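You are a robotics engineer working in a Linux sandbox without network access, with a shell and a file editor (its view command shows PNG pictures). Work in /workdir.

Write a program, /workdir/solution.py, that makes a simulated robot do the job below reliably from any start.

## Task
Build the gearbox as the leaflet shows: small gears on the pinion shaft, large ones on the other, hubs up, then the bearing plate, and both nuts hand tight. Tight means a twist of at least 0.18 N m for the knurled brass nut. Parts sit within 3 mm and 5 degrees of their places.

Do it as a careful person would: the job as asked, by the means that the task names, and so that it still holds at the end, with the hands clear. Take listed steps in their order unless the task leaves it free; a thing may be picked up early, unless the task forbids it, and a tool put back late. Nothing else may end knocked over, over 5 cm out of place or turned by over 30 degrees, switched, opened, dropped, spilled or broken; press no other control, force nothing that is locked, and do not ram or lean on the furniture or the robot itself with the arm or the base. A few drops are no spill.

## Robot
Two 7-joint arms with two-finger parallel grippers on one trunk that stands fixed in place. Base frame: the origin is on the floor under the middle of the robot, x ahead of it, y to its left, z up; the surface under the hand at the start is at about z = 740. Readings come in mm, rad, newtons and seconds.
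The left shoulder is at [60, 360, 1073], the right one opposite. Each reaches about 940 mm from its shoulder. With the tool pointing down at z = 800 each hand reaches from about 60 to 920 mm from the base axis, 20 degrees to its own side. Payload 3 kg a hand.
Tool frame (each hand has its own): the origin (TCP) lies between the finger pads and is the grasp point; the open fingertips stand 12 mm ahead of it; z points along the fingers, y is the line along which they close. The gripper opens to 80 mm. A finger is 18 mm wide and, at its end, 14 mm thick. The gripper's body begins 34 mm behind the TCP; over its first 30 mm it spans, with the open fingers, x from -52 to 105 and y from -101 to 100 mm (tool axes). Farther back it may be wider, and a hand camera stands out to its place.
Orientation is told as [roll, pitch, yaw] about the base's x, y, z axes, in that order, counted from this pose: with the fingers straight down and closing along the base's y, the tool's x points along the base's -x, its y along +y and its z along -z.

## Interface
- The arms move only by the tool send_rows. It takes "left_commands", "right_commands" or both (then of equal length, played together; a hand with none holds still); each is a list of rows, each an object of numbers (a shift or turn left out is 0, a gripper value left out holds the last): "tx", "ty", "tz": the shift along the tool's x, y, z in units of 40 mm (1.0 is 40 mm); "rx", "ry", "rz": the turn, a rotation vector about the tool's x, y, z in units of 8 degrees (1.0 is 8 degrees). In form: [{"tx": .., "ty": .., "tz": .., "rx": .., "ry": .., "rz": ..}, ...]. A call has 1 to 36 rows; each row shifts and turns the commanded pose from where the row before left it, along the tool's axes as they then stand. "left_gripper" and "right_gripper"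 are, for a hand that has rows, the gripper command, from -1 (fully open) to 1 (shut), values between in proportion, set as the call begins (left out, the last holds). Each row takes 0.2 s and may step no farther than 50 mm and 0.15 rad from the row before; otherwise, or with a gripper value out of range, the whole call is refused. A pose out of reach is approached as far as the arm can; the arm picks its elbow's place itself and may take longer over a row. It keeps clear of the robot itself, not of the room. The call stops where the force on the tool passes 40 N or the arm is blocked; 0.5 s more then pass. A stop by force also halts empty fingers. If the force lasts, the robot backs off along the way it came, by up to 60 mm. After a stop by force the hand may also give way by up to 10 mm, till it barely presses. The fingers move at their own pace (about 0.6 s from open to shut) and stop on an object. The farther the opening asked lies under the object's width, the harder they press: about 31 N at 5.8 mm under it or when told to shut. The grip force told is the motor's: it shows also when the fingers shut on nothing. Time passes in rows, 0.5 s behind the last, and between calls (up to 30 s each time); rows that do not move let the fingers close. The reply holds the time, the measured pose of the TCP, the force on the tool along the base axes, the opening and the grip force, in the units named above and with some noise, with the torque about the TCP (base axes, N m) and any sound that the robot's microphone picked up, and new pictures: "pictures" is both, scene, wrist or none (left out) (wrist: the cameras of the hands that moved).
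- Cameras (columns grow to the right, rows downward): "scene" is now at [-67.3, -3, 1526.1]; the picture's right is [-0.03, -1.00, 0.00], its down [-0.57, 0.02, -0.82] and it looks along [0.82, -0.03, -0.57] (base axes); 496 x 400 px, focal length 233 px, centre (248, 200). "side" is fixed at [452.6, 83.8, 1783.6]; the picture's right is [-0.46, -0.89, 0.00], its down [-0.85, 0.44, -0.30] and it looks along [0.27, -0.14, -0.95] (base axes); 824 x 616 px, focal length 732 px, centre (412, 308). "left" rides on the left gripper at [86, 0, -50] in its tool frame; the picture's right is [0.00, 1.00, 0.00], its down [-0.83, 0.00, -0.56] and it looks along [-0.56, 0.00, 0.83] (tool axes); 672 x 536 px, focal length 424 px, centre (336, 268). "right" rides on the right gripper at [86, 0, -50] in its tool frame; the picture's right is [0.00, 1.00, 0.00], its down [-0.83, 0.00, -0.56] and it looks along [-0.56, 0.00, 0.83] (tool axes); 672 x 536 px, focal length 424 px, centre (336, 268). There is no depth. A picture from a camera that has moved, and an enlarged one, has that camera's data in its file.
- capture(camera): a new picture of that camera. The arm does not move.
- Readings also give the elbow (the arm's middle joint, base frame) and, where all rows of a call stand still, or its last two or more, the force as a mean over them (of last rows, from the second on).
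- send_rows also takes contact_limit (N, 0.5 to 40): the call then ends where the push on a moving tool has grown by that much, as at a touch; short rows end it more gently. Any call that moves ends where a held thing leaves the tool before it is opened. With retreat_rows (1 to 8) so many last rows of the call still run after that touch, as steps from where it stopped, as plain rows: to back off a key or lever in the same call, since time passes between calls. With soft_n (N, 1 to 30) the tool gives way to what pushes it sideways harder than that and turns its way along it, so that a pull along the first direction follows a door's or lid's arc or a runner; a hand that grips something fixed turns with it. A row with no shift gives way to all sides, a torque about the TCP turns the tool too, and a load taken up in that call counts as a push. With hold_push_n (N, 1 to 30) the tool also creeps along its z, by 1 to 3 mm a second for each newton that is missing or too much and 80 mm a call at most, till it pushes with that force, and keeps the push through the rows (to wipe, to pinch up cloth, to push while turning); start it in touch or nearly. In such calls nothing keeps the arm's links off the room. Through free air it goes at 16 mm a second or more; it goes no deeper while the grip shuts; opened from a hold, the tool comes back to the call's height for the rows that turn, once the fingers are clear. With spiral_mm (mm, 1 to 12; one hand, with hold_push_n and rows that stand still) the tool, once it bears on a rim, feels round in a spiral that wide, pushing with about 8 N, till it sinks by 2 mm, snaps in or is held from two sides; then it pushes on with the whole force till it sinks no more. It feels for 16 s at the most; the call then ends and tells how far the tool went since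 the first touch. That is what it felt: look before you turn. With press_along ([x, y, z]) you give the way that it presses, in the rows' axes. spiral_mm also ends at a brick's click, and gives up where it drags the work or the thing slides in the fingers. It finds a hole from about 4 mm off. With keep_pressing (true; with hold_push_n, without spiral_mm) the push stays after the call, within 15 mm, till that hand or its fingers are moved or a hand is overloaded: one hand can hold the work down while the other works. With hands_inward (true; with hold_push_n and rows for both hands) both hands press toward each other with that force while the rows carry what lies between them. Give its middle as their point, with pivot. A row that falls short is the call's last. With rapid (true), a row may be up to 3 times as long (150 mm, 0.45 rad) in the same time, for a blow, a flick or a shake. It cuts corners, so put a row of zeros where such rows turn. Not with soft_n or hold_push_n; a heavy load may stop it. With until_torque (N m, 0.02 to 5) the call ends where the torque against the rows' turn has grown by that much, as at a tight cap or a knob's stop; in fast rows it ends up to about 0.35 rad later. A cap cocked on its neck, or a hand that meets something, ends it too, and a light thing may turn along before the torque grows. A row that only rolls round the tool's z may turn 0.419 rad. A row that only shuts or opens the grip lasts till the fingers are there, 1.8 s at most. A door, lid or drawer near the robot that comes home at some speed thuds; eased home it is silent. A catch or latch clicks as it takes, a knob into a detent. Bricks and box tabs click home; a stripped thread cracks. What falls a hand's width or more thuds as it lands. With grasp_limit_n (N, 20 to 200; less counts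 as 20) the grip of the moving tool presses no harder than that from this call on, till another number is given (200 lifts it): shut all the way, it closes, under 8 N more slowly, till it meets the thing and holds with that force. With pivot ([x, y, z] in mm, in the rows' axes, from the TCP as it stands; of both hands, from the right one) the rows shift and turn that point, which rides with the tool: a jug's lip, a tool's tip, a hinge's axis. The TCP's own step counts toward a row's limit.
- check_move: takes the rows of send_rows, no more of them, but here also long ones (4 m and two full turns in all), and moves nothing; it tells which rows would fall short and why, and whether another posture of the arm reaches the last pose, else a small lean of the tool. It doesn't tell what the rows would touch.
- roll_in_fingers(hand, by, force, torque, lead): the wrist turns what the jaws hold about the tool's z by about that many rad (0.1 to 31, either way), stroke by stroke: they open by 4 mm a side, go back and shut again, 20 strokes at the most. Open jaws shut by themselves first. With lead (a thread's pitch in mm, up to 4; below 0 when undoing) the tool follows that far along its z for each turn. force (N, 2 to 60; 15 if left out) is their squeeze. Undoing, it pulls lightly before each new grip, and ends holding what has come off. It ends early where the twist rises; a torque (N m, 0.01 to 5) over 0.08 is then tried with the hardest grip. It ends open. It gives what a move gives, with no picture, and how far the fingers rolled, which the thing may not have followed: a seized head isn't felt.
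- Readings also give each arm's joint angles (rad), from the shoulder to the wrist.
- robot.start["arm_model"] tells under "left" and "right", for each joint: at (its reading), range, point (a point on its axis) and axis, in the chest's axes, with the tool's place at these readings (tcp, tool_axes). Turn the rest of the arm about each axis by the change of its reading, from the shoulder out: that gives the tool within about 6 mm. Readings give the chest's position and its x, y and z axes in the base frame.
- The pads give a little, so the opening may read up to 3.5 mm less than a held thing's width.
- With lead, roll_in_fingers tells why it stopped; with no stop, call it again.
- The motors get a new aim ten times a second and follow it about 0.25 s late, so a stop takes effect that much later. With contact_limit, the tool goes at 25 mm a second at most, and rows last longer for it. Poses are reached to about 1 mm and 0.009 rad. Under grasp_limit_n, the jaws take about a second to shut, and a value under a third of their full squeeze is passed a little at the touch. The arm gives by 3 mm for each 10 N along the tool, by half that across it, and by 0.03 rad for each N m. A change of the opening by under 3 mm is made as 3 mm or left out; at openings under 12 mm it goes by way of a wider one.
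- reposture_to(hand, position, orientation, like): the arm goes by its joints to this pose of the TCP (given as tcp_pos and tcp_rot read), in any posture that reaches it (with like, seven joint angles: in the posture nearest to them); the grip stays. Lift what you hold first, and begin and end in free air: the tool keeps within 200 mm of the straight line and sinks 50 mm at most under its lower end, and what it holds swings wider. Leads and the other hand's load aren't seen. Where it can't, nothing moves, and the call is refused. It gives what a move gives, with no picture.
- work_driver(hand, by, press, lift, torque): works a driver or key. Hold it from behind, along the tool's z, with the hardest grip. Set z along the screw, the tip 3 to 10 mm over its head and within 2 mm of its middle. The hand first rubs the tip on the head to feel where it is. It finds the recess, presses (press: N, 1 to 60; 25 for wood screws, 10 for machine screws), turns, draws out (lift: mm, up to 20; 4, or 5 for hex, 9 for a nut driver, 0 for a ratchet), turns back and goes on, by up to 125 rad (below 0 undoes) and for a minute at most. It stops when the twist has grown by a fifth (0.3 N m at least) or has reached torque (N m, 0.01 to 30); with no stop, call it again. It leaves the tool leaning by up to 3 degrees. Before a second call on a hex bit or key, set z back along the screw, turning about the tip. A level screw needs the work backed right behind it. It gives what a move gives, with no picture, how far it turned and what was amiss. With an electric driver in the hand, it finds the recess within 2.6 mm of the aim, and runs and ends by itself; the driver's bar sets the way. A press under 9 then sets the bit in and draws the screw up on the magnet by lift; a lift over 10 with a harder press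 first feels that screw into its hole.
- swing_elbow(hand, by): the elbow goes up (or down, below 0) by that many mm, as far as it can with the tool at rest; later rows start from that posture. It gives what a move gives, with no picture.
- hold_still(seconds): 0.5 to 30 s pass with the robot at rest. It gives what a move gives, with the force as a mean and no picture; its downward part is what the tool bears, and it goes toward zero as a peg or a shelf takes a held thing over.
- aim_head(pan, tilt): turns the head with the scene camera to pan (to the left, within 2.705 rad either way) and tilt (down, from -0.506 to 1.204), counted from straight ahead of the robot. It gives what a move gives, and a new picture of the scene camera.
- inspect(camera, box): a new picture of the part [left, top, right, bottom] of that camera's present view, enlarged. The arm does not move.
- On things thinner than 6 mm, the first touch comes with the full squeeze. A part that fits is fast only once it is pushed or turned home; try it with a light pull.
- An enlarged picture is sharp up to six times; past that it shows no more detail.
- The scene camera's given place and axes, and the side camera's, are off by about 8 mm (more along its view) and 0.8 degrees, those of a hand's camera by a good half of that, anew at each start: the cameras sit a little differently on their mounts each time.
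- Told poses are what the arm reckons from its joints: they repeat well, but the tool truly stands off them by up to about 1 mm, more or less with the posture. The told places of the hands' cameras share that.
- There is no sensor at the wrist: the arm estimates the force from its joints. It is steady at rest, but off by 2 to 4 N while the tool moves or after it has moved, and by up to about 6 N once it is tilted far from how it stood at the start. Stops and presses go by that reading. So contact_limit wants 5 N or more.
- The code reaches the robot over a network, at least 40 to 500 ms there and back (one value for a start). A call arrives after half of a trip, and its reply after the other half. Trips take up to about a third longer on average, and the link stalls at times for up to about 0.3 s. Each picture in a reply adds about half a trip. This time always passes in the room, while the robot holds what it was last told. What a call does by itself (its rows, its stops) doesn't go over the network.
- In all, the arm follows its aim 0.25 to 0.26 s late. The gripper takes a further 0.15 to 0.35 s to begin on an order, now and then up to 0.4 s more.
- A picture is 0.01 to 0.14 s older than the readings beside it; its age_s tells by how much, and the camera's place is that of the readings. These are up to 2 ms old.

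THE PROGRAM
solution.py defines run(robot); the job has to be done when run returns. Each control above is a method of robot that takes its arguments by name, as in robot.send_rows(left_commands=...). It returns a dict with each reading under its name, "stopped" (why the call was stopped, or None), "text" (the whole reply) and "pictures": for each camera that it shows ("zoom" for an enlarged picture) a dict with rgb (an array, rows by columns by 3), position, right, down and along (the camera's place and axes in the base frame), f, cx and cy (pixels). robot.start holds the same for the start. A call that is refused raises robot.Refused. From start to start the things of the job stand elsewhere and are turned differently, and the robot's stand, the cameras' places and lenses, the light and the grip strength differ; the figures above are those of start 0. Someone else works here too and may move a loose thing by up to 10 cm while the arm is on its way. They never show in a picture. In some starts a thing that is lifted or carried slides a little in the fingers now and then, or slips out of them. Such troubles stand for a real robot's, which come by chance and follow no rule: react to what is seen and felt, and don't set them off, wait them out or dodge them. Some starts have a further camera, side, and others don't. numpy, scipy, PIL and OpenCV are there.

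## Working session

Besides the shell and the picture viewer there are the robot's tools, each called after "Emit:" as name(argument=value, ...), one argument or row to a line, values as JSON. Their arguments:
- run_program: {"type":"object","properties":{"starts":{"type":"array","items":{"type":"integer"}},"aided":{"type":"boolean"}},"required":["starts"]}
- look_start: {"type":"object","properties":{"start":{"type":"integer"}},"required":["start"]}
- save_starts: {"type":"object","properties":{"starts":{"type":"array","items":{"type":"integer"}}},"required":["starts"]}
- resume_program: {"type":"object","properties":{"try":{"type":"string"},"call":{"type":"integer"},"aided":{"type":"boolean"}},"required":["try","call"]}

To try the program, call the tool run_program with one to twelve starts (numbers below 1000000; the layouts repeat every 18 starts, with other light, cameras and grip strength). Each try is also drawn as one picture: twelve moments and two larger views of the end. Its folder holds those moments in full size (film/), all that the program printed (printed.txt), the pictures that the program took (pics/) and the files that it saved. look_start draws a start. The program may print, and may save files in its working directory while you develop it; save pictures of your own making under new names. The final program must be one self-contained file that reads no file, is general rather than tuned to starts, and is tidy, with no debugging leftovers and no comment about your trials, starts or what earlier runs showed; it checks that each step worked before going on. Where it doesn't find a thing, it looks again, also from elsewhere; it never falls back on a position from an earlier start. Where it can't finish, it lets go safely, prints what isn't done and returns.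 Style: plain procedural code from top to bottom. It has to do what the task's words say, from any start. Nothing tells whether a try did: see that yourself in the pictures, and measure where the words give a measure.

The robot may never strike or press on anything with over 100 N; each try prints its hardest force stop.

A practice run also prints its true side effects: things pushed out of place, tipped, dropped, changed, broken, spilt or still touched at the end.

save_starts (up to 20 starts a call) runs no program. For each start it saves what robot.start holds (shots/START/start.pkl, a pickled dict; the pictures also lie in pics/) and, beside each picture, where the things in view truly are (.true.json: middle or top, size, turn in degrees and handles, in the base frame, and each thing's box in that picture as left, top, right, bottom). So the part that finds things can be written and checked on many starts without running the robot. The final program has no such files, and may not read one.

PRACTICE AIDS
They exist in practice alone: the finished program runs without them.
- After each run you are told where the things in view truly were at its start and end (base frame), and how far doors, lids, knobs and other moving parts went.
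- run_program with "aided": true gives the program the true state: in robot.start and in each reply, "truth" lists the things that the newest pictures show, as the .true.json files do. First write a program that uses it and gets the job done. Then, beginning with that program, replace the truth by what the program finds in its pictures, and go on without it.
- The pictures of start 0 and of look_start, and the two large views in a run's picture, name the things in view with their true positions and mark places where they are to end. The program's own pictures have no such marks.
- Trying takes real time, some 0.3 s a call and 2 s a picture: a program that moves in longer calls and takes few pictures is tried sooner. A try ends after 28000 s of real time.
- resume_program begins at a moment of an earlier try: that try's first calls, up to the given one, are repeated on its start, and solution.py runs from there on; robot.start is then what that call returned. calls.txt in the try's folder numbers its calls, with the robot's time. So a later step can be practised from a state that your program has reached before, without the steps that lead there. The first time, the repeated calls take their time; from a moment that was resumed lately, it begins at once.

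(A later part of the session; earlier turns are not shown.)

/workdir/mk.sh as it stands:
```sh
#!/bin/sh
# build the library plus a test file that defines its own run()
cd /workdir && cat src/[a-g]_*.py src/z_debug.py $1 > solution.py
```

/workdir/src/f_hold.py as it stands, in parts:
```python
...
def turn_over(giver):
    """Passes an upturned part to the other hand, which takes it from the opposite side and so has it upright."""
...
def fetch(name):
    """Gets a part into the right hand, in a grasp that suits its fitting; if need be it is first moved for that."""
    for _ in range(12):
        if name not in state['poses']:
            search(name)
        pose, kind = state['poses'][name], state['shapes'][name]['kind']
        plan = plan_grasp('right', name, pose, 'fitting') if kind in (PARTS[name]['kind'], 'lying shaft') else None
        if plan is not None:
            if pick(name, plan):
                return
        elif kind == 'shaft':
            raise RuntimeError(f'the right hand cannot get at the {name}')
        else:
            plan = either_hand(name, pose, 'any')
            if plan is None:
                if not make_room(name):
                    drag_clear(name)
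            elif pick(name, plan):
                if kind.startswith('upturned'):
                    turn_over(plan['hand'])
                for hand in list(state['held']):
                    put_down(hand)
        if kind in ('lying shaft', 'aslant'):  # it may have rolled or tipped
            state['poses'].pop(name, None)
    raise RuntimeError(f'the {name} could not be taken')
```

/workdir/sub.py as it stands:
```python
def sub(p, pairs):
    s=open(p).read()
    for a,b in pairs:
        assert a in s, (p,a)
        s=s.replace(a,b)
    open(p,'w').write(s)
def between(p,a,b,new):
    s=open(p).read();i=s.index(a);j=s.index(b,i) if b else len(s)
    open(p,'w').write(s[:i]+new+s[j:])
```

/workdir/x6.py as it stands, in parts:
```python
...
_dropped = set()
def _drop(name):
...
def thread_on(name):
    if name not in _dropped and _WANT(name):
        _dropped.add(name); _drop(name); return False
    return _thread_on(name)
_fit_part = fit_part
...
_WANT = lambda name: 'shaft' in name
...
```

```bash
cd /workdir && sed -n '/^249 #120 examine/,/^336 #158/p' runs/058_start0/log.txt | cut -c1-230; ls runs/058_start0/*.pkl | head -40; ls runs/058_start0/pics | wc -l
```

```text
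249 #120 examine pinion shaft [615.1 95.4 750.0] True (((613.0 92.0 752.0) 155.0 95))
249 #120 come down left pinion shaft [603.4 74.6 755.4] (1.17 [-0.047 -0.110 0.000]) room 8.85 (33.0 0)
262 #126   hold pinion shaft [-0.348 1.52 15.79] (TRUE (([-21.0 -0.012 3.96] 95)))
262 #126 put down pinion shaft [610.0 90.0 740.0] 0.670
265 #128   hold pinion shaft [-0.348 1.52 15.79] (TRUE (([-21.4 0.430 3.63] 95)))
272 #133 search pinion shaft left ((608.9 89.7 950) 0.666 -0.300) False ([627.8 104.8 750.0])
287 #139   silhouette [625.3 102.1 751.6] [-0.775 -0.627 -0.079] 0.765 -0.871 1.000 ((-15838.9 0.074) (-12117.8 0.049))
287 #139 examine pinion shaft [627.8 104.8 750.0] True (((626.0 103.0 752.0) 127.0 95))
293 #140 come down right pinion shaft [592.0 75.2 756.9] (3.82 [0.283 -0.350 0.000]) room 8.21 (33.0 25)
309 #146   hold pinion shaft [13.66 0.058 24.9] (TRUE (([32.6 -0.044 32.2] 81)))
318 #149   hold pinion shaft [88.1 -0.158 42.9] (TRUE (([32.1 0.001 32.1] 14)))
321 #151 inserted pinion shaft True 787.4 seat 771.0 entry 788.0 (4.40 -5.20 0.800) (TRUE (([31.5 -0.856 32.3] 15)))
326 #152    STOP send_rows stopped in row 3 (right hand): it sank and bears again, or is held from two sides; the commanded pose is now the measured one ((479.3 398.9 999.4) (752.7 -43.4 868.8))
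326 #152   spiral 771.3 [752.7 -43.4 868.8] stopped in row 3 (right hand): it sank and bears again, or is held from two sides; the commanded pose is now the measured one  the first touch: [1.6, 2.9, -16.5]
chest position: [-0.1, 0.1, 1072.8]
chest axes: [[1.0, 0.0, 0.0], [0.0, 1.0, -0.0001], [0.0, 0.0001, 1.0]]
head pan, tilt: [-0.031, 0.607]
stopped in row 3 (right hand): it sank and bears again, or is held from two sides; the commanded pose is now the measured one
327 #153 inserted pinion shaft False 771.2 seat 771.0 entry 788.0 (5.20 -5.60 7.00) (TRUE (([30.4 -0.204 35.0] 19)))
336 #158   top -8.80
runs/058_start0/v0078_examine.pkl
runs/058_start0/v0080_examine.pkl
runs/058_start0/v0082_examine.pkl
runs/058_start0/v0101_examine.pkl
runs/058_start0/v0103_examine.pkl
runs/058_start0/v0105_examine.pkl
runs/058_start0/v0116_examine.pkl
runs/058_start0/v0118_examine.pkl
runs/058_start0/v0120_examine.pkl
runs/058_start0/v0135_examine.pkl
runs/058_start0/v0137_examine.pkl
runs/058_start0/v0139_examine.pkl
runs/058_start0/v0162_examine.pkl
runs/058_start0/v0164_examine.pkl
runs/058_start0/v0166_examine.pkl
runs/058_start0/v0177_examine.pkl
runs/058_start0/v0179_examine.pkl
runs/058_start0/v0181_examine.pkl
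runs/058_start0/v0183_examine.pkl
runs/058_start0/v0185_examine.pkl
runs/058_start0/v0187_examine.pkl
runs/058_start0/v0198_examine.pkl
runs/058_start0/v0200_examine.pkl
runs/058_start0/v0202_examine.pkl
runs/058_start0/v0213_examine.pkl
runs/058_start0/v0215_examine.pkl
runs/058_start0/v0217_examine.pkl
runs/058_start0/v0228_examine.pkl
runs/058_start0/v0230_examine.pkl
runs/058_start0/v0232_examine.pkl
runs/058_start0/v0234_examine.pkl
runs/058_start0/v0236_examine.pkl
runs/058_start0/v0238_examine.pkl
runs/058_start0/v0249_examine.pkl
runs/058_start0/v0251_examine.pkl
runs/058_start0/v0253_examine.pkl
runs/058_start0/v0264_examine.pkl
runs/058_start0/v0266_examine.pkl
runs/058_start0/v0268_examine.pkl
runs/058_start0/v0279_examine.pkl
314
```

```bash
cd /workdir && sed -i "s/^_WANT = .*/_WANT = lambda name: 'shaft' not in name and _rng.random() < 0.6/; s/^_STOP = .*/_STOP = lambda name: name == 'second nut'/; s/^_KEEP = .*/_KEEP = 2/" x6.py && python - <<'E'
from sub import *
sub('x6.py',[("    if name not in _dropped and _WANT(name):\n        _dropped.add(name); _drop(name); return False\n","    first = name not in _dropped; _dropped.add(name)\n    if first and _WANT(name):\n        _drop(name); return False\n")])
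E
sh mk.sh x6.py; tail -12 x6.py
```

```text
def thread_on(name):
    first = name not in _dropped; _dropped.add(name)
    if first and _WANT(name):
        _drop(name); return False
    return _thread_on(name)
_fit_part = fit_part
def fit_part(name):
    if _STOP(name): raise RuntimeError('the test is over')
    return _fit_part(name)
_KEEP = 2
_WANT = lambda name: 'shaft' not in name and _rng.random() < 0.6
_STOP = lambda name: name == 'second nut'
```

Emit:
run_program(
  starts=[4,5,6,7,8,9,10,116],
  aided=true,
)

```text
start 4: the program ran to its end; ended at 326 s after 174 calls; force stops 0; side effects: none; picture: runs/060_start4/film.png
truly, at the start (base frame, mm): pinion shaft middle [869.0, -232.0, 804.0], turned -117.0 degrees; splined shaft middle [837.0, -294.0, 809.0], turned -117.0 degrees; large red marked gear middle [604.0, -246.0, 749.0], turned -57.0 degrees; large yellow marked gear middle [716.0, 205.0, 749.0], turned -122.0 degrees; small yellow marked gear middle [723.0, -315.0, 749.0], turned 101.0 degrees; large green marked gear middle [732.0, -218.0, 749.0], turned -138.0 degrees; small green marked gear middle [574.0, 162.0, 749.0], turned 131.0 degrees; large blue marked gear middle [788.0, -403.0, 749.0], turned 175.0 degrees; small blue marked gear middle [574.0, 254.0, 749.0], turned 152.0 degrees; bearing plate middle [630.0, -28.0, 746.0], turned -104.0 degrees; knurled brass nut middle [680.0, 125.0, 747.0], turned 6.0 degrees; knurled brass nut middle [792.0, 191.0, 747.0], turned -1.0 degrees; shaft block middle [853.0, -263.0, 752.0], turned -117.0 degrees
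truly, at the end (base frame, mm): pinion shaft middle [760.0, -46.0, 827.0], turned -121.0 degrees; splined shaft middle [760.0, -94.0, 832.0], turned -117.0 degrees; large red marked gear middle [707.0, -10.0, 801.0], turned 178.0 degrees; large yellow marked gear middle [716.0, 205.0, 749.0], turned -122.0 degrees; small yellow marked gear middle [723.0, -315.0, 749.0], turned 101.0 degrees; large green marked gear middle [732.0, -218.0, 749.0], turned -138.0 degrees; small green marked gear middle [574.0, 162.0, 749.0], turned 131.0 degrees; large blue marked gear middle [788.0, -403.0, 749.0], turned 175.0 degrees; small blue marked gear middle [574.0, 254.0, 749.0], turned 152.0 degrees; bearing plate middle [630.0, -28.0, 746.0], turned -104.0 degrees; knurled brass nut middle [680.0, 125.0, 747.0], turned 6.0 degrees; knurled brass nut middle [792.0, 191.0, 747.0], turned -1.0 degrees
Stopped, as the large red gear is not to be found. Not fitted: large red gear, large yellow gear, small yellow gear, large green gear, small green gear, large blue gear, small blue gear, bearing plate, first nut, second nut

start 5: the program ran to its end; ended at 781 s after 410 calls; force stops 0; side effects: gb red large was dropped, not set down; gb blue large was dropped, not set down; gb yellow small was dropped, not set down; gb yellow large was dropped, not set down; gb green large was dropped, not set down; gb blue small was dropped, not set down; picture: runs/060_start5/film.png
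truly, at the start (base frame, mm): pinion shaft middle [866.0, -289.0, 804.0], turned -95.0 degrees; splined shaft middle [860.0, -359.0, 809.0], turned -95.0 degrees; large red marked gear middle [617.0, -220.0, 749.0], turned -68.0 degrees; large yellow marked gear middle [709.0, 176.0, 749.0], turned -86.0 degrees; small yellow marked gear middle [658.0, -422.0, 749.0], turned 111.0 degrees; large green marked gear middle [728.0, -232.0, 749.0], turned -144.0 degrees; small green marked gear middle [621.0, 168.0, 749.0], turned 122.0 degrees; large blue marked gear middle [739.0, -384.0, 749.0], turned 164.0 degrees; small blue marked gear middle [572.0, 252.0, 749.0], turned 155.0 degrees; bearing plate middle [588.0, -26.0, 746.0], turned -92.0 degrees; knurled brass nut middle [652.0, 51.0, 747.0], turned 15.0 degrees; knurled brass nut middle [731.0, 281.0, 747.0], turned 0.0 degrees
truly, at the end (base frame, mm): pinion shaft middle [760.0, -46.0, 827.0], turned -92.0 degrees; splined shaft middle [760.0, -94.0, 832.0], turned -97.0 degrees; large red marked gear middle [760.0, -94.0, 800.0], turned -28.0 degrees; large yellow marked gear middle [760.0, -94.0, 818.0], turned -112.0 degrees; small yellow marked gear middle [760.0, -46.0, 818.0], turned -71.0 degrees; large green marked gear middle [760.0, -94.0, 836.0], turned -87.0 degrees; small green marked gear middle [760.0, -46.0, 836.0], turned -175.0 degrees; large blue marked gear middle [760.0, -94.0, 854.0], turned -138.0 degrees; small blue marked gear middle [725.0, -17.0, 784.0], turned 17.0 degrees; bearing plate middle [589.0, -26.0, 746.0], turned -92.0 degrees; knurled brass nut middle [652.0, 51.0, 747.0], turned 15.0 degrees; knurled brass nut middle [731.0, 281.0, 747.0], turned 0.0 degrees
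Stopped, as the small blue gear is not to be found. Not fitted: small blue gear, bearing plate, first nut, second nut

start 6: the program ran to its end; ended at 259 s after 141 calls; force stops 0; side effects: none; picture: runs/060_start6/film.png
truly, at the start (base frame, mm): pinion shaft middle [848.0, -262.0, 804.0], turned -88.0 degrees; splined shaft middle [851.0, -332.0, 809.0], turned -88.0 degrees; large red marked gear middle [610.0, -239.0, 749.0], turned -86.0 degrees; large yellow marked gear middle [740.0, 202.0, 749.0], turned -95.0 degrees; small yellow marked gear middle [710.0, -437.0, 749.0], turned 88.0 degrees; large green marked gear middle [715.0, -208.0, 749.0], turned -137.0 degrees; small green marked gear middle [653.0, 92.0, 749.0], turned 99.0 degrees; large blue marked gear middle [729.0, -348.0, 749.0], turned -137.0 degrees; small blue marked gear middle [592.0, 286.0, 749.0], turned 168.0 degrees; bearing plate middle [581.0, -60.0, 746.0], turned -74.0 degrees; knurled brass nut middle [672.0, 162.0, 747.0], turned 16.0 degrees; knurled brass nut middle [842.0, 118.0, 747.0], turned 8.0 degrees; shaft block middle [849.0, -297.0, 752.0], turned -88.0 degrees
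truly, at the end (base frame, mm): pinion shaft middle [760.0, -46.0, 827.0], turned -101.0 degrees; splined shaft middle [760.0, -94.0, 832.0], turned -93.0 degrees; large red marked gear middle [614.0, -56.0, 757.0], turned -150.0 degrees; large yellow marked gear middle [740.0, 202.0, 749.0], turned -95.0 degrees; small yellow marked gear middle [710.0, -437.0, 749.0], turned 88.0 degrees; large green marked gear middle [715.0, -208.0, 749.0], turned -137.0 degrees; small green marked gear middle [653.0, 92.0, 749.0], turned 99.0 degrees; large blue marked gear middle [729.0, -348.0, 749.0], turned -137.0 degrees; small blue marked gear middle [592.0, 286.0, 749.0], turned 168.0 degrees; bearing plate middle [580.0, -61.0, 746.0], turned -75.0 degrees; knurled brass nut middle [672.0, 162.0, 747.0], turned 16.0 degrees; knurled brass nut middle [842.0, 118.0, 747.0], turned 8.0 degrees
Stopped, as the large red gear is not to be found. Not fitted: large red gear, large yellow gear, small yellow gear, large green gear, small green gear, large blue gear, small blue gear, bearing plate, first nut, second nut

start 7: the program ran to its end; ended at 652 s after 313 calls; force stops 0; side effects: gb green large was dropped, not set down; gb yellow large was dropped, not set down; gb yellow small was dropped, not set down; picture: runs/060_start7/film.png
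truly, at the start (base frame, mm): pinion shaft middle [844.0, -318.0, 804.0], turned -78.0 degrees; splined shaft middle [859.0, -386.0, 809.0], turned -78.0 degrees; large red marked gear middle [621.0, -278.0, 749.0], turned -81.0 degrees; large yellow marked gear middle [700.0, 175.0, 749.0], turned -91.0 degrees; small yellow marked gear middle [611.0, -364.0, 749.0], turned 130.0 degrees; large green marked gear middle [738.0, -245.0, 749.0], turned -118.0 degrees; small green marked gear middle [609.0, 217.0, 749.0], turned 101.0 degrees; large blue marked gear middle [736.0, -395.0, 749.0], turned -142.0 degrees; small blue marked gear middle [724.0, 280.0, 749.0], turned 141.0 degrees; bearing plate middle [615.0, -134.0, 746.0], turned -59.0 degrees; knurled brass nut middle [640.0, 29.0, 747.0], turned 19.0 degrees; knurled brass nut middle [794.0, 275.0, 747.0], turned -27.0 degrees
truly, at the end (base frame, mm): pinion shaft middle [760.0, -46.0, 827.0], turned -68.0 degrees; splined shaft middle [760.0, -94.0, 832.0], turned -76.0 degrees; large red marked gear middle [760.0, -94.0, 800.0], turned -48.0 degrees; large yellow marked gear middle [760.0, -94.0, 818.0], turned -131.0 degrees; small yellow marked gear middle [760.0, -46.0, 818.0], turned -144.0 degrees; large green marked gear middle [760.0, -94.0, 836.0], turned 158.0 degrees; small green marked gear middle [727.0, -28.0, 788.0], turned -126.0 degrees; large blue marked gear middle [736.0, -395.0, 749.0], turned -142.0 degrees; small blue marked gear middle [724.0, 280.0, 749.0], turned 141.0 degrees; bearing plate middle [590.0, -147.0, 746.0], turned -71.0 degrees; knurled brass nut middle [640.0, 29.0, 747.0], turned 19.0 degrees; knurled brass nut middle [794.0, 275.0, 747.0], turned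 -27.0 degrees; shaft block middle [851.0, -352.0, 752.0], turned -78.0 degrees
Stopped, as the small green gear is not to be found. Not fitted: small green gear, large blue gear, small blue gear, bearing plate, first nut, second nut

start 8: the program ran to its end; ended at 681 s after 314 calls; force stops 0; side effects: none; picture: runs/060_start8/film.png
truly, at the start (base frame, mm): pinion shaft middle [841.0, -244.0, 804.0], turned -95.0 degrees; splined shaft middle [835.0, -314.0, 809.0], turned -95.0 degrees; large red marked gear middle [622.0, -242.0, 749.0], turned -53.0 degrees; large yellow marked gear middle [706.0, 182.0, 749.0], turned -89.0 degrees; small yellow marked gear middle [623.0, -345.0, 749.0], turned 112.0 degrees; large green marked gear middle [735.0, -238.0, 749.0], turned -161.0 degrees; small green marked gear middle [602.0, 210.0, 749.0], turned 136.0 degrees; large blue marked gear middle [725.0, -377.0, 749.0], turned -157.0 degrees; small blue marked gear middle [716.0, 302.0, 749.0], turned 157.0 degrees; bearing plate middle [573.0, -37.0, 746.0], turned -81.0 degrees; knurled brass nut middle [688.0, 13.0, 747.0], turned 21.0 degrees; knurled brass nut middle [778.0, 220.0, 747.0], turned -13.0 degrees; shaft block middle [838.0, -279.0, 752.0], turned -95.0 degrees
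truly, at the end (base frame, mm): pinion shaft middle [760.0, -46.0, 827.0], turned -101.0 degrees; splined shaft middle [760.0, -94.0, 832.0], turned -94.0 degrees; large red marked gear middle [760.0, -94.0, 800.0], turned -4.0 degrees; large yellow marked gear middle [760.0, -94.0, 818.0], turned -34.0 degrees; small yellow marked gear middle [760.0, -46.0, 818.0], turned 169.0 degrees; large green marked gear middle [760.0, -94.0, 836.0], turned 113.0 degrees; small green marked gear middle [760.0, -46.0, 836.0], turned 174.0 degrees; large blue marked gear middle [760.0, -94.0, 854.0], turned -115.0 degrees; small blue marked gear middle [760.0, -46.0, 854.0], turned -135.0 degrees; bearing plate middle [624.0, -58.0, 746.0], turned -138.0 degrees; knurled brass nut middle [690.0, 25.0, 747.0], turned 21.0 degrees; knurled brass nut middle [778.0, 220.0, 747.0], turned -13.0 degrees
Stopped, as the bearing plate is not to be found. Not fitted: bearing plate, first nut, second nut

start 9: the program ran to its end; ended at 719 s after 386 calls; force stops 0; side effects: gb yellow small was dropped, not set down; gb red large was dropped, not set down; gb plate was dropped, not set down; gb blue small was dropped, not set down; gb green large was dropped, not set down; picture: runs/060_start9/film.png
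truly, at the start (base frame, mm): pinion shaft middle [842.0, -288.0, 804.0], turned -88.0 degrees; splined shaft middle [845.0, -358.0, 809.0], turned -88.0 degrees; large red marked gear middle [609.0, -250.0, 749.0], turned -81.0 degrees; large yellow marked gear middle [690.0, 167.0, 749.0], turned -79.0 degrees; small yellow marked gear middle [635.0, -360.0, 749.0], turned 101.0 degrees; large green marked gear middle [737.0, -238.0, 749.0], turned -157.0 degrees; small green marked gear middle [573.0, 165.0, 749.0], turned 125.0 degrees; large blue marked gear middle [746.0, -359.0, 749.0], turned -163.0 degrees; small blue marked gear middle [641.0, 259.0, 749.0], turned 159.0 degrees; bearing plate middle [591.0, -54.0, 746.0], turned -78.0 degrees; knurled brass nut middle [596.0, 73.0, 747.0], turned -28.0 degrees; knurled brass nut middle [831.0, 201.0, 747.0], turned -6.0 degrees
truly, at the end (base frame, mm): pinion shaft middle [760.0, -46.0, 827.0], turned -85.0 degrees; splined shaft middle [760.0, -94.0, 832.0], turned -87.0 degrees; large red marked gear middle [760.0, -94.0, 800.0], turned -19.0 degrees; large yellow marked gear middle [761.0, -94.0, 818.0], turned -34.0 degrees; small yellow marked gear middle [760.0, -46.0, 818.0], turned 172.0 degrees; large green marked gear middle [760.0, -94.0, 836.0], turned -101.0 degrees; small green marked gear middle [760.0, -46.0, 836.0], turned 171.0 degrees; large blue marked gear middle [760.0, -94.0, 854.0], turned -109.0 degrees; small blue marked gear middle [760.0, -46.0, 854.0], turned 53.0 degrees; bearing plate middle [714.0, -84.0, 793.0], turned -99.0 degrees; knurled brass nut middle [578.0, 90.0, 747.0], turned -16.0 degrees; knurled brass nut middle [831.0, 201.0, 747.0], turned -6.0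 degrees; shaft block middle [844.0, -323.0, 752.0], turned -88.0 degrees
Stopped, as the bearing plate is not to be found. Not fitted: bearing plate, first nut, second nut

start 10: the program ran to its end; ended at 737 s after 215 calls; force stops 0; side effects: none; picture: runs/060_start10/film.png
truly, at the start (base frame, mm): pinion shaft middle [836.0, -325.0, 804.0], turned -89.0 degrees; splined shaft middle [838.0, -395.0, 809.0], turned -89.0 degrees; large red marked gear middle [608.0, -238.0, 749.0], turned -37.0 degrees; large yellow marked gear middle [728.0, 193.0, 749.0], turned -105.0 degrees; small yellow marked gear middle [579.0, -403.0, 749.0], turned 89.0 degrees; large green marked gear middle [773.0, -217.0, 749.0], turned -156.0 degrees; small green marked gear middle [627.0, 219.0, 749.0], turned 133.0 degrees; large blue marked gear middle [705.0, -372.0, 749.0], turned -160.0 degrees; small blue marked gear middle [652.0, 300.0, 749.0], turned 164.0 degrees; bearing plate middle [649.0, -64.0, 746.0], turned -93.0 degrees; knurled brass nut middle [554.0, -9.0, 747.0], turned 10.0 degrees; knurled brass nut middle [870.0, 242.0, 747.0], turned 36.0 degrees
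truly, at the end (base frame, mm): pinion shaft middle [760.0, -46.0, 827.0], turned -92.0 degrees; splined shaft middle [760.0, -94.0, 832.0], turned -90.0 degrees; large red marked gear middle [760.0, -94.0, 800.0], turned 116.0 degrees; large yellow marked gear middle [760.0, -94.0, 818.0], turned -43.0 degrees; small yellow marked gear middle [760.0, -45.0, 818.0], turned 139.0 degrees; large green marked gear middle [918.0, -60.0, 749.0], turned -16.0 degrees; small green marked gear middle [627.0, 219.0, 749.0], turned 133.0 degrees; large blue marked gear middle [705.0, -372.0, 749.0], turned -160.0 degrees; small blue marked gear middle [652.0, 300.0, 749.0], turned 164.0 degrees; bearing plate middle [649.0, -64.0, 746.0], turned -93.0 degrees; knurled brass nut middle [554.0, -9.0, 747.0], turned 10.0 degrees; knurled brass nut middle [870.0, 242.0, 747.0], turned 36.0 degrees; shaft block middle [837.0, -360.0, 752.0], turned -89.0 degrees
Stopped, as the large green gear could not be taken. Not fitted: large green gear, small green gear, large blue gear, small blue gear, bearing plate, first nut, second nut

start 116: the program ran to its end; ended at 1074 s after 444 calls; force stops 0; side effects: gb green large was dropped, not set down; gb green small was dropped, not set down; gb blue small was dropped, not set down; gb blue large was dropped, not set down; gb plate was dropped, not set down; picture: runs/060_start116/film.png
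truly, at the start (base frame, mm): pinion shaft middle [841.0, -244.0, 804.0], turned -95.0 degrees; splined shaft middle [835.0, -314.0, 809.0], turned -95.0 degrees; large red marked gear middle [622.0, -242.0, 749.0], turned -53.0 degrees; large yellow marked gear middle [706.0, 182.0, 749.0], turned -89.0 degrees; small yellow marked gear middle [623.0, -345.0, 749.0], turned 112.0 degrees; large green marked gear middle [735.0, -238.0, 749.0], turned -161.0 degrees; small green marked gear middle [602.0, 210.0, 749.0], turned 136.0 degrees; large blue marked gear middle [725.0, -377.0, 749.0], turned -157.0 degrees; small blue marked gear middle [716.0, 302.0, 749.0], turned 157.0 degrees; bearing plate middle [573.0, -37.0, 746.0], turned -81.0 degrees; knurled brass nut middle [688.0, 13.0, 747.0], turned 21.0 degrees; knurled brass nut middle [778.0, 220.0, 747.0], turned -13.0 degrees
truly, at the end (base frame, mm): pinion shaft middle [760.0, -46.0, 827.0], turned -102.0 degrees; splined shaft middle [760.0, -94.0, 832.0], turned -96.0 degrees; large red marked gear middle [760.0, -94.0, 800.0], turned -3.0 degrees; large yellow marked gear middle [760.0, -94.0, 818.0], turned -31.0 degrees; small yellow marked gear middle [760.0, -46.0, 818.0], turned 162.0 degrees; large green marked gear middle [760.0, -94.0, 836.0], turned -91.0 degrees; small green marked gear middle [760.0, -46.0, 836.0], turned -79.0 degrees; large blue marked gear middle [760.0, -94.0, 854.0], turned -99.0 degrees; small blue marked gear middle [760.0, -46.0, 854.0], turned -136.0 degrees; bearing plate middle [760.0, -75.0, 870.0], turned -90.0 degrees; knurled brass nut middle [688.0, 13.0, 747.0], turned 21.0 degrees; knurled brass nut middle [760.0, -148.0, 881.0], turned 23.0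 degrees
Stopped, as the test is over. Not fitted: second nut
```

```bash
cd /workdir && for i in 4 5 6 7 8 9 10 116; do echo == $i; grep -E "DROP|examine|drag|LOST|STOP|touch|turn over|make room|width" runs/060_start$i/log.txt | grep -v "torque asked"| cut -c1-130 | head -18; done
```

```text
== 4
90 #52 examine splined shaft [922.1 -291.1 750.0] False (((837.0 -294.0 809.0) -117.0 0))
174 #102 DROP large red gear [716.6 -136.8 936.3] k -3 ((large red mark (707.0 -10.00 801.0) 0))
204 #120 examine large red gear [688.7 -9.31 750.0] False (((707.0 -10.00 801.0) 178.0 0))
255 #143 examine large red gear [689.3 30.5 750.0] False (((707.0 -10.00 801.0) 178.0 0))
292 #158 examine large red gear [675.8 -64.4 750.0] False (((707.0 -10.00 801.0) 178.0 0))
== 5
146 #82    STOP send_rows stopped in row 8 (right hand): the held thing left the tool; the commanded pose is now the measured one 
150 #85 DROP large red gear [631.5 -207.3 934.9] k -9 ((large red mark (632.0 -208.0 749.0) 0))
234 #130 DROP large yellow gear [644.8 -161.1 932.7] k -7 ((large yellow m (555.0 -63.0 750.0) 175))
256 #141 turn over large yellow gear left
346 #186 DROP small yellow gear [704.3 -253.1 923.9] k -11 ((small yellow m (640.0 -235.0 755.0) 123))
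362 #194 examine small yellow gear [636.3 -235.7 750.0] True (((640.0 -235.0 755.0) 72.0 123))
402 #215 turn over small yellow gear right
497 #261 DROP large green gear [731.9 -213.9 933.9] k -7 ((large green ma (729.0 -273.0 749.0) 0))
579 #307 DROP large blue gear [747.5 -268.7 932.9] k -9 ((large blue mar (749.0 -235.0 749.0) 0))
660 #352 DROP small blue gear [711.5 14.40 923.4] k -4 ((small blue mar (725.0 -17.00 784.0) 150))
703 #373 examine small blue gear [929.6 55.5 750.0] False (((725.0 -17.00 784.0) 17.00 150))
== 6
145 #85 DROP large red gear [704.8 -147.6 936.1] k -4 ((large red mark (614.0 -56.0 757.0) 14))
176 #103 examine large red gear [619.9 -55.1 750.0] False (((614.0 -56.0 757.0) -150.0 14))
== 7
233 #116 DROP large yellow gear [729.9 -46.6 934.0] k -3 ((large yellow m (636.0 -106.0 749.0) 0))
312 #156 DROP small yellow gear [668.4 -241.2 922.0] k -11 ((small yellow m (679.0 -221.0 749.0) 0))
370 #186 DROP large green gear [743.2 -207.7 933.7] k -6 ((large green ma (723.0 -297.0 749.0) 180))
392 #196 turn over large green gear right
526 #257 DROP small green gear [724.0 0.900 923.6] k -3 ((small green ma (727.0 -28.0 788.0) 30))
614 #296 examine small green gear [920.7 220.4 750.0] False (((727.0 -28.0 788.0) -126.0 30))
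== 8
311 #148 DROP large green gear [745.2 -182.9 933.6] k -5 ((large green ma (700.0 -204.0 749.0) 0))
516 #244 DROP bearing plate [703.1 -58.3 926.5] k -3 ((bearing plate (624.0 -58.0 746.0) 180))
553 #262 examine bearing plate [623.8 -57.9 750.0] False (((624.0 -58.0 746.0) -138.0 180))
579 #271 examine bearing plate [928.5 34.8 750.0] False (((624.0 -58.0 746.0) -138.0 180))
632 #294 examine bearing plate [673.5 -12.38 750.0] False (((624.0 -58.0 746.0) -138.0 180))
== 9
146 #85 DROP large red gear [622.7 -235.1 934.4] k -10 ((large red mark (644.0 -211.0 749.0) 0))
259 #146 DROP small yellow gear [663.8 -285.7 924.2] k -13 ((small yellow m (677.0 -252.0 749.0) 0))
309 #176 DROP large green gear [743.1 -200.9 934.5] k -6 ((large green ma (724.0 -266.0 749.0) 180))
328 #186 turn over large green gear right
524 #286 DROP small blue gear [651.6 96.1 924.0] k -9 ((small blue mar (602.0 52.0 749.0) 0))
578 #316 DROP bearing plate [685.0 -61.6 925.2] k -4 ((bearing plate (714.0 -84.0 793.0) 135))
609 #334 examine bearing plate [711.1 -190.6 750.0] False (((714.0 -84.0 793.0) -99.0 135))
645 #352 examine bearing plate [686.7 -99.7 750.0] False (((714.0 -84.0 793.0) -99.0 135))
706 #380 examine bearing plate [721.6 -240.9 750.0] False (((714.0 -84.0 793.0) -99.0 135))
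== 10
152 #85 DROP large red gear [719.3 -133.1 934.6] k -3 ((large red mark (559.0 -241.0 749.0) 0))
328 #176 DROP large green gear [765.8 -146.0 933.4] k -3 ((large green ma (918.0 -60.0 749.0) 180))
351 #190 drag large green gear None
383 #192 drag large green gear None
415 #194 drag large green gear None
447 #196 drag large green gear None
479 #198 drag large green gear None
511 #200 drag large green gear None
542 #202 drag large green gear None
574 #204 drag large green gear None
606 #206 drag large green gear None
638 #208 drag large green gear None
670 #210 drag large green gear None
702 #212 drag large green gear None
== 116
299 #148 DROP large green gear [737.3 -218.7 933.0] k -7 ((large green ma (719.0 -248.0 749.0) 180))
319 #158 turn over large green gear right
423 #204 DROP small green gear [671.5 100.3 923.8] k -9 ((small green ma (589.0 17.00 750.0) 174))
454 #213 turn over small green gear right
466 #217    STOP send_rows stopped in row 18 (right hand): the arm was blocked (hand on something outside); the commanded pose is 
475 #220    STOP send_rows stopped in row 2 (right hand): the arm was blocked (hand on something outside); the commanded pose is n
518 #240 turn over small green gear left
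615 #285 DROP large blue gear [741.8 -244.4 934.5] k -8 ((large blue mar (746.0 -227.0 749.0) 0))
709 #330 DROP small blue gear [601.5 165.8 923.1] k -14 ((small blue mar (611.0 151.0 749.0) 0))
767 #360 DROP bearing plate [589.4 -36.3 926.9] k -9 ((bearing plate (635.0 -48.0 746.0) 0))
885 #419    STOP send_rows stopped in row 3 (right hand): it sank and bears again, or is held from two sides; the commanded pose i
1054 #431    STOP send_rows stopped in row 5 (right hand): the torque grew by the amount asked; the commanded pose is now the meas
1061 #436    STOP send_rows stopped in row 7 (right hand): the torque grew by the amount asked; the commanded pose is now the meas
```

```bash
cd /workdir && ls runs | sed 's/_.*//' | uniq -c | tr '\n' ' '; echo; head -3 runs/057_start11/calls.txt; grep -l "left the tool" runs/*/calls.txt | tr '\n' ' '; echo; grep -h "LOST" runs/*/log.txt | cut -c1-170 | sort -k4 | uniq | head -50
```

```text
      1 002       1 003       1 004       1 005       1 006       1 007       1 008       1 009       1 010       8 011       1 012       1 013       8 014       4 015       1 016      10 017       1 018       1 019       3 020       1 021       3 022       2 023       1 024       1 025       6 026      10 027       1 028      12 029       1 030       3 031       1 032       1 033       1 034       1 035       1 036       1 037       1 038       1 039       1 040       1 041       1 042       1 043       1 044       1 045       1 046       1 047       1 048       1 049       1 050       1 051       3 052       2 053       8 054       4 055       1 056       6 057       4 058       4 059       8 060 
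1 2.0 s send_rows
2 4.8 s send_rows
3 5.7 s send_rows

418 #227 LOST bearing plate [589.4 -77.1 782.3] ((bearing plate (590.0 -82.0 746.0) 0))
497 #250 LOST bearing plate [605.6 -0.500 922.0] ((bearing plate (594.0 0.000 746.0) 0))
389 #194 LOST large blue gear [725.0 -370.4 931.4] ((large blue mar (724.0 -375.0 749.0) 0) (small blue mar (750.0 320.0 749.0) 0))
317 #185 LOST large blue gear [728.5 -347.3 883.4] ((large blue mar (729.0 -345.0 749.0) 0) (small blue mar (592.0 286.0 749.0) 0))
319 #184 LOST large blue gear [728.6 -348.2 912.6] ((large blue mar (731.0 -349.0 749.0) 0) (small blue mar (592.0 286.0 749.0) 0))
721 #379 LOST large green gear [569.9 -220.1 789.6] ((large green ma (442.0 -712.0 9.00) 0) (small green ma (594.0 200.0 749.0) 0))
666 #353 LOST large green gear [713.0 -126.0 930.1] ((large green ma (593.0 -143.0 749.0) 178) (small green ma (594.0 200.0 749.0) 0))
298 #147 LOST large green gear [760.4 -94.1 929.1] ((large green ma (670.0 -195.0 749.0) 180) (small green ma (645.0 173.0 749.0) 0))
355 #171 LOST large green gear [779.0 -244.8 875.6] ((large green ma (776.0 -242.0 749.0) 0) (small green ma (581.0 186.0 749.0) 0))
164 #82 LOST large red gear [603.4 -246.3 788.5] ((large red mark (603.0 -245.0 749.0) 0))
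133 #83 LOST large red gear [616.1 -287.7 846.6] ((large red mark (617.0 -286.0 749.0) 0))
238 #113 LOST large yellow gear [610.2 99.1 787.2] ((large yellow m (610.0 99.0 749.0) 0) (small yellow m (629.0 -318.0 749.0) 0))
272 #138 LOST pinion shaft [750.8 -45.6 901.5] ((pinion shaft (760.0 -46.0 827.0) 0) (splined shaft (760.0 -94.0 832.0) 0) (shaft block (849.0 -311.0 752.0) 0))
127 #67 LOST pinion shaft [868.2 -232.1 967.8] ((pinion shaft (789.0 -265.0 752.0) 95) (splined shaft (760.0 -94.0 832.0) 0) (shaft block (854.0 -262.0 752.0) 0))
820 #315 LOST second nut [630.1 110.2 770.3] ((knurled brass  (632.0 109.0 747.0) 0) (knurled brass  (760.0 -148.0 881.0) 0))
750 #320 LOST second nut [640.4 128.8 879.9] ((knurled brass  (760.0 -148.0 881.0) 0) (knurled brass  (626.0 79.0 747.0) 180))
700 #293 LOST second nut [867.2 150.6 783.8] ((knurled brass  (760.0 -148.0 881.0) 0) (knurled brass  (869.0 149.0 747.0) 0))
683 #282 LOST second nut [867.9 151.2 781.7] ((knurled brass  (760.0 -148.0 881.0) 0) (knurled brass  (868.0 150.0 747.0) 0))
392 #236 LOST small blue gear [571.2 208.2 788.1] ((large blue mar (760.0 -94.0 854.0) 0) (small blue mar (571.0 208.0 749.0) 0))
456 #223 LOST small blue gear [579.6 189.1 786.9] ((large blue mar (760.0 -94.0 854.0) 0) (small blue mar (580.0 190.0 749.0) 0))
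365 #212 LOST small blue gear [592.0 285.9 787.6] ((large blue mar (760.0 -94.0 854.0) 0) (small blue mar (592.0 284.0 749.0) 0))
297 #142 LOST small yellow gear [628.4 -318.9 871.8] ((large yellow m (760.0 -94.0 818.0) 0) (small yellow m (637.0 -327.0 749.0) 0))
```

```bash
cd /workdir && sed -n '/^423 #204/,/^560/p' runs/060_start116/log.txt | cut -c1-260 | head -40; sed -n '210,224p' runs/060_start116/joints.txt | cut -c1-330
```

```text
423 #204 DROP small green gear [671.5 100.3 923.8] k -9 ((small green ma (589.0 17.00 750.0) 174))
426 #206 search small green gear right ((691.8 67.3 950) 1.24 -0.300) True ()
426 #206 come down right small green gear [588.0 16.72 761.3] (0.304 [0.180 -0.573 0.000]) room 4.17 (61.0 0)
443 #208   sight small green gear upturned gear [592.1 19.65 740.0] 0.718
454 #213   hold small green gear [8.80 -0.000 19.42] (TRUE (([6.06 0.221 8.82] 174)))
454 #213 turn over small green gear right
458 #215   hold small green gear [8.80 -0.000 19.42] (TRUE (([6.52 0.189 8.99] 140)))
466 #217    STOP send_rows stopped in row 18 (right hand): the arm was blocked (hand on something outside); the commanded pose is now the measured one ((609.5 199.8 875.6) (608.1 -108.6 872.0))
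467 #218   hold small green gear [8.80 -0.000 19.42] (TRUE (([6.49 0.244 9.61] 97)))
475 #220    STOP send_rows stopped in row 2 (right hand): the arm was blocked (hand on something outside); the commanded pose is now the measured one ((609.0 200.2 875.4) (607.9 -109.9 874.0))
478 #221 put down small green gear [610.0 -170.0 740.0] 0.242
483 #223   hold small green gear [8.80 -0.000 19.42] (TRUE (([5.94 0.063 8.66] 174)))
492 #227 come down left small green gear [610.0 -170.0 758.0] (-0.052 [0.000 -0.000 0.000]) room 10.09 (61.0 0)
498 #229   sight small green gear upturned gear [607.3 -170.9 740.0] 0.788
503 #231   sight small green gear upturned gear [606.7 -171.1 740.0] 0.788
503 #231   again 22 False
504 #232 come down left small green gear [606.7 -171.1 758.0] (-0.156 [0.000 -0.000 0.000]) room 11.70 (61.0 0)
507 #234   sight small green gear upturned gear [607.1 -170.8 740.0] 0.788
511 #236   sight small green gear upturned gear [606.4 -170.9 740.0] 0.729
518 #240   hold small green gear [0.117 0.000 18.10] (TRUE (([-0.629 0.597 9.10] 180)))
518 #240 turn over small green gear left
523 #242   hold small green gear [0.117 0.000 18.10] (TRUE (([-0.775 0.798 8.60] 180)))
532 #245   hold small green gear [0.117 0.000 18.10] (TRUE (([-0.156 1.42 9.20] 90)))
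538 #247   meeting (([609.9 9.10 875.1] (-2.60 0.700 -3.40)) ([610.1 -14.10 874.7] (-4.50 -1.20 -1.60))) None
542 #249   passed ((62.6 (-2.40 0.900 -2.50)) (24.8 (-4.50 -0.900 -1.60)))
553 #252 put down small green gear [610.0 -200.0 740.0] 0.789
556 #254   hold small green gear [-0.132 0.660 23.1] was [0.000 0.000 23.0] 0.979 24.8 (TRUE (([0.408 0.383 14.40] 0)))
561 #257 come down right small green gear [610.0 -200.0 763.0] (0.768 [0.000 -0.000 0.000]) room 30.0 (42.5 0)
564 #259   sight small green gear gear [609.9 -200.0 740.0] 1.000
568 #261   sight small green gear gear [609.6 -199.8 740.0] 1.000
574 #265   hold small green gear [-0.194 0.825 22.8] was [-0.168 0.026 23.1] 1.000 24.8 (TRUE (([-0.202 0.667 13.70] 0)))
579 #267   hold small green gear [-0.284 0.938 23.3] was [-0.194 0.825 22.8] 1.000 24.8 (TRUE (([-0.199 -0.099 14.50] 0)))
584 #269 inserted small green gear False 838.3 seat 827.0 entry 883.0 (-1.30 -1.30 0.100) (TRUE (([0.099 0.695 13.60] 0)))
591 #273   seated small green gear 0.641 0.085 (((760.0 -46.0 836.0) -80.0 0))
591 #273 come down right large blue gear [726.6 -376.9 763.0] (0.760 [0.000 -0.000 0.000]) room 30.0 (42.5 0)
595 #275   sight large blue gear gear [725.1 -376.9 740.0] 1.000
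600 #277   sight large blue gear gear [725.2 -376.8 740.0] 1.000
607 #281   hold large blue gear [-0.072 0.890 23.6] was [-0.278 -0.026 23.5] 0.984 23.8 (TRUE (([0.184 0.562 14.40] 0)))
612 #283    SOUND heard: thud
615 #285 DROP large blue gear [741.8 -244.4 934.5] k -8 ((large blue mar (746.0 -227.0 749.0) 0))
212 send_rows [589.0 17.80 785.8] [0.000 -0.599 0.304] [1.14 0.860 -0.689 1.96 -1.09 -0.267 1.63] [225.0 -125.9 1230.9] [479.1 399.6 999.7] [-0.003 -0.005 0.004] [-0.033 -0.288 -0.063 2.58 -0.019 0.841 -0.077] [49.0 365.1 1399.1] None
213 send_rows [589.1 17.80 785.7] [0.000 -0.599 0.304] [1.14 0.862 -0.691 1.96 -1.09 -0.267 1.63] [224.9 -126.0 1229.9] [479.0 399.6 999.8] [-0.003 -0.005 0.004] [-0.033 -0.288 -0.063 2.58 -0.019 0.841 -0.077] [49.0 365.1 1399.1] None
214 send_rows [609.2 -200.8 875.3] [0.002 -0.004 0.791] [-0.227 0.410 0.508 2.13 -0.312 0.668 -0.297] [256.0 -363.8 1334.0] [478.9 399.6 999.8] [-0.003 -0.005 0.004] [-0.033 -0.288 -0.063 2.58 -0.019 0.841 -0.077] [49.0 365.1 1399.1] None
215 send_rows [609.7 -200.5 875.0] [-0.002 -0.002 0.790] [-0.222 0.410 0.504 2.13 -0.318 0.668 -0.290] [255.9 -363.3 1333.9] [479.0 399.5 999.8] [-0.003 -0.005 0.004] [-0.033 -0.286 -0.063 2.58 -0.019 0.841 -0.077] [49.0 365.1 1399.1] None
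216 send_rows [609.7 -200.3 875.0] [-0.002 -0.002 0.790] [-0.222 0.410 0.504 2.13 -0.318 0.668 -0.290] [255.9 -363.3 1333.9] [609.9 199.5 875.5] [0.000 -0.003 0.785] [0.133 0.363 0.152 2.14 -0.094 0.644 1.13] [244.8 323.1 1340.2] None
217 send_rows [608.1 -108.6 872.0] [2.06 -0.643 -0.757] [-0.611 1.03 0.714 2.10 1.78 1.35 -2.28] [340.1 -490.0 1181.0] [609.5 199.8 875.6] [0.000 -0.003 0.785] [0.133 0.361 0.152 2.14 -0.094 0.644 1.13] [244.8 323.1 1340.2] stopped in row 18 (right hand): the arm was blocked (hand on something outside); the commanded pose is now
218 send_rows [608.1 -108.6 872.1] [2.06 -0.643 -0.757] [-0.611 1.03 0.714 2.10 1.78 1.35 -2.28] [340.1 -490.0 1181.0] [609.5 199.6 875.4] [0.000 -0.003 0.785] [0.133 0.363 0.152 2.14 -0.094 0.644 1.13] [244.8 323.1 1340.2] None
219 send_rows [608.2 -108.5 871.8] [2.06 -0.643 -0.757] [-0.609 1.03 0.714 2.10 1.78 1.35 -2.28] [340.1 -490.0 1181.0] [609.7 199.8 875.3] [-0.005 -0.005 0.786] [0.147 0.360 0.136 2.14 -0.084 0.635 1.13] [243.9 320.9 1339.9] None
220 send_rows [607.9 -109.9 874.0] [2.07 -0.632 -0.761] [-0.614 1.04 0.716 2.10 1.78 1.35 -2.28] [338.8 -491.1 1179.9] [609.0 200.2 875.4] [-0.005 -0.005 0.786] [0.147 0.360 0.136 2.15 -0.084 0.635 1.13] [243.9 320.9 1339.9] stopped in row 2 (right hand): the arm was blocked (hand on something outside); the commanded pose is now
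221 send_rows [608.0 -109.9 873.9] [2.07 -0.632 -0.761] [-0.614 1.04 0.716 2.10 1.78 1.35 -2.28] [338.8 -491.1 1179.9] [479.0 399.9 999.3] [-0.003 -0.002 0.001] [-0.023 -0.283 -0.073 2.58 -0.023 0.843 -0.075] [51.1 366.0 1398.9] None
222 send_rows [606.9 -171.1 787.8] [0.003 -0.602 0.238] [0.771 0.663 -0.337 1.97 2.63 0.052 -2.30] [262.0 -201.0 1273.9] [480.0 399.8 999.2] [-0.002 -0.002 0.003] [-0.023 -0.281 -0.073 2.58 -0.023 0.843 -0.073] [51.1 366.0 1398.9] None
223 send_rows [607.0 -171.1 786.5] [0.004 -0.604 0.239] [0.771 0.667 -0.337 1.97 2.63 0.056 -2.30] [263.2 -201.0 1273.0] [480.1 399.8 999.1] [-0.003 -0.002 0.003] [-0.023 -0.281 -0.073 2.58 -0.023 0.843 -0.075] [51.1 366.0 1398.9] None
224 send_rows [606.9 -171.2 761.4] [0.004 -0.604 0.239] [0.871 0.749 -0.424 1.97 2.58 0.126 -2.16] [260.0 -175.1 1253.1] [480.2 399.8 999.1] [-0.003 -0.002 0.003] [-0.023 -0.281 -0.073 2.58 -0.023 0.843 -0.075] [51.1 366.0 1398.9] None
225 send_rows [607.0 -171.2 761.3] [0.004 -0.604 0.239] [0.871 0.749 -0.424 1.97 2.58 0.126 -2.16] [260.0 -175.1 1253.1] [480.1 399.8 999.1] [-0.003 -0.002 0.003] [-0.023 -0.281 -0.073 2.58 -0.023 0.843 -0.075] [51.1 366.0 1398.9] None
226 send_rows [607.7 -171.2 822.0] [0.004 -0.604 0.239] [0.819 0.588 -0.361 2.02 2.44 0.021 -2.10] [245.0 -204.8 1293.0] [480.1 399.6 999.1] [-0.003 -0.002 0.001] [-0.021 -0.281 -0.073 2.58 -0.023 0.843 -0.075] [51.1 366.0 1398.9] None
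```

```bash
cd /workdir && python - <<'E'
from sub import *
sub('src/f_hold.py',[("""                if kind.startswith('upturned'):
                    turn_over(plan['hand'])
""","""                upright = plan['grasp'][0][2, 2] < -0.98  # a leaning hand would swing down onto the bench
                if kind.startswith('upturned') and upright:
                    turn_over(plan['hand'])
""")])
E
python clean.py; awk 'length>120{print FILENAME": "FNR": "length}' solution.py; python -m pyflakes solution.py 2>&1 | head; python - <<'E'
import ast,re
s=open('/workdir/solution.py').read()
t=ast.parse(s)
names=[n.name for n in t.body if isinstance(n,ast.FunctionDef)]+[x.id for n in t.body if isinstance(n,ast.Assign) for tt in n.targets for x in ast.walk(tt) if isinstance(x,ast.Name)]
for n in names:
    if len(re.findall(r'\b'+n+r'\b',s))<2: print('unused',n)
for f in t.body:
    if isinstance(f,ast.FunctionDef):
        st={x.id for x in ast.walk(f) if isinstance(x,ast.Name) and isinstance(x.ctx,ast.Store)}|{a.arg for a in f.args.args}
        ld={x.id for x in ast.walk(f) if isinstance(x,ast.Name) and isinstance(x.ctx,ast.Load)}
        if st-ld-{'_'}: print(f.name,st-ld-{'_'})
print(set(re.findall(r"state\['([a-z ]+)'\]",s)))
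E
```

```text
1564 lines; longest 124
solution.py: 529: 121
solution.py: 532: 123
solution.py: 540: 122
solution.py: 570: 123
solution.py: 607: 121
solution.py: 732: 123
solution.py: 763: 122
solution.py: 788: 121
solution.py: 794: 124
solution.py: 898: 121
solution.py: 1227: 122
python3.13: No module named pyflakes
unused run
{'working', 'block views', 'housing', 'leaflet', 'shapes', 'fitted', 'aim', 'robot', 'mount', 'poses', 'held', 'gains', 'touches', 'block', 'reply', 'stood'}
```

```bash
cd /workdir && awk 'length>120{print FNR": "$0}' solution.py
```

```text
529:         edge = placed(flat_pose(x, y, TABLE, np.arctan2(sin, cos)), ring * rounding + np.sign(ring) * (length, width, 0))
532:     view['maps']['strange'] = (np.nan_to_num(view['maps']['not_wood'] - 0.7).clip(-0.3) / 0.3 * unknown).astype(np.float32)
540:     blobs, count = ndimage.label(ndimage.binary_opening((from_above(view, 'strange', grid) > 0) & steep, np.ones((5, 5))))
570:     fits = [optimize.minimize(misfit, start, method='Nelder-Mead', options=dict(initial_simplex=start + steps, maxfev=300))
607:     return np.array(state['reply'][hand + '_tcp_pos'], float), Rotation.from_euler('xyz', angles).as_matrix() @ DOWN_AXES
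732:     fingers = [(x, side * (half + y), z) for side in (-1, 1) for x in (-9.5, 0, 9.5) for half in np.atleast_1d(opening) / 2
763:     base = [(-47, 0, 15, 85, 2, 22), (164, 0, 15, 85, 2, 22), (73, 0, 95, 0, 63, 32)] if part['kind'] == 'housing' else []
788:     beside = np.hypot((abs(dx * cos + dy * sin) - length).clip(0), (abs(dy * cos - dx * sin) - width).clip(0)) - rounding
794:     return np.vstack([np.vstack([circle(16) * radius, (0, 0, 0)]) + (x, y, 0) for x, y, _, _, radius, _ in solids_of(part)])
898:     pixels = [project(view, steel).round().astype(int).clip(0, np.array(view['rgb'].shape[1::-1]) - 1) for view in views]
1227:             places += [(room - 0.02 * gap(spot, here[0]) - 3 * abs(yaw - yaws[0]), spot, yaw) for yaw in yaws if room > 8]
```

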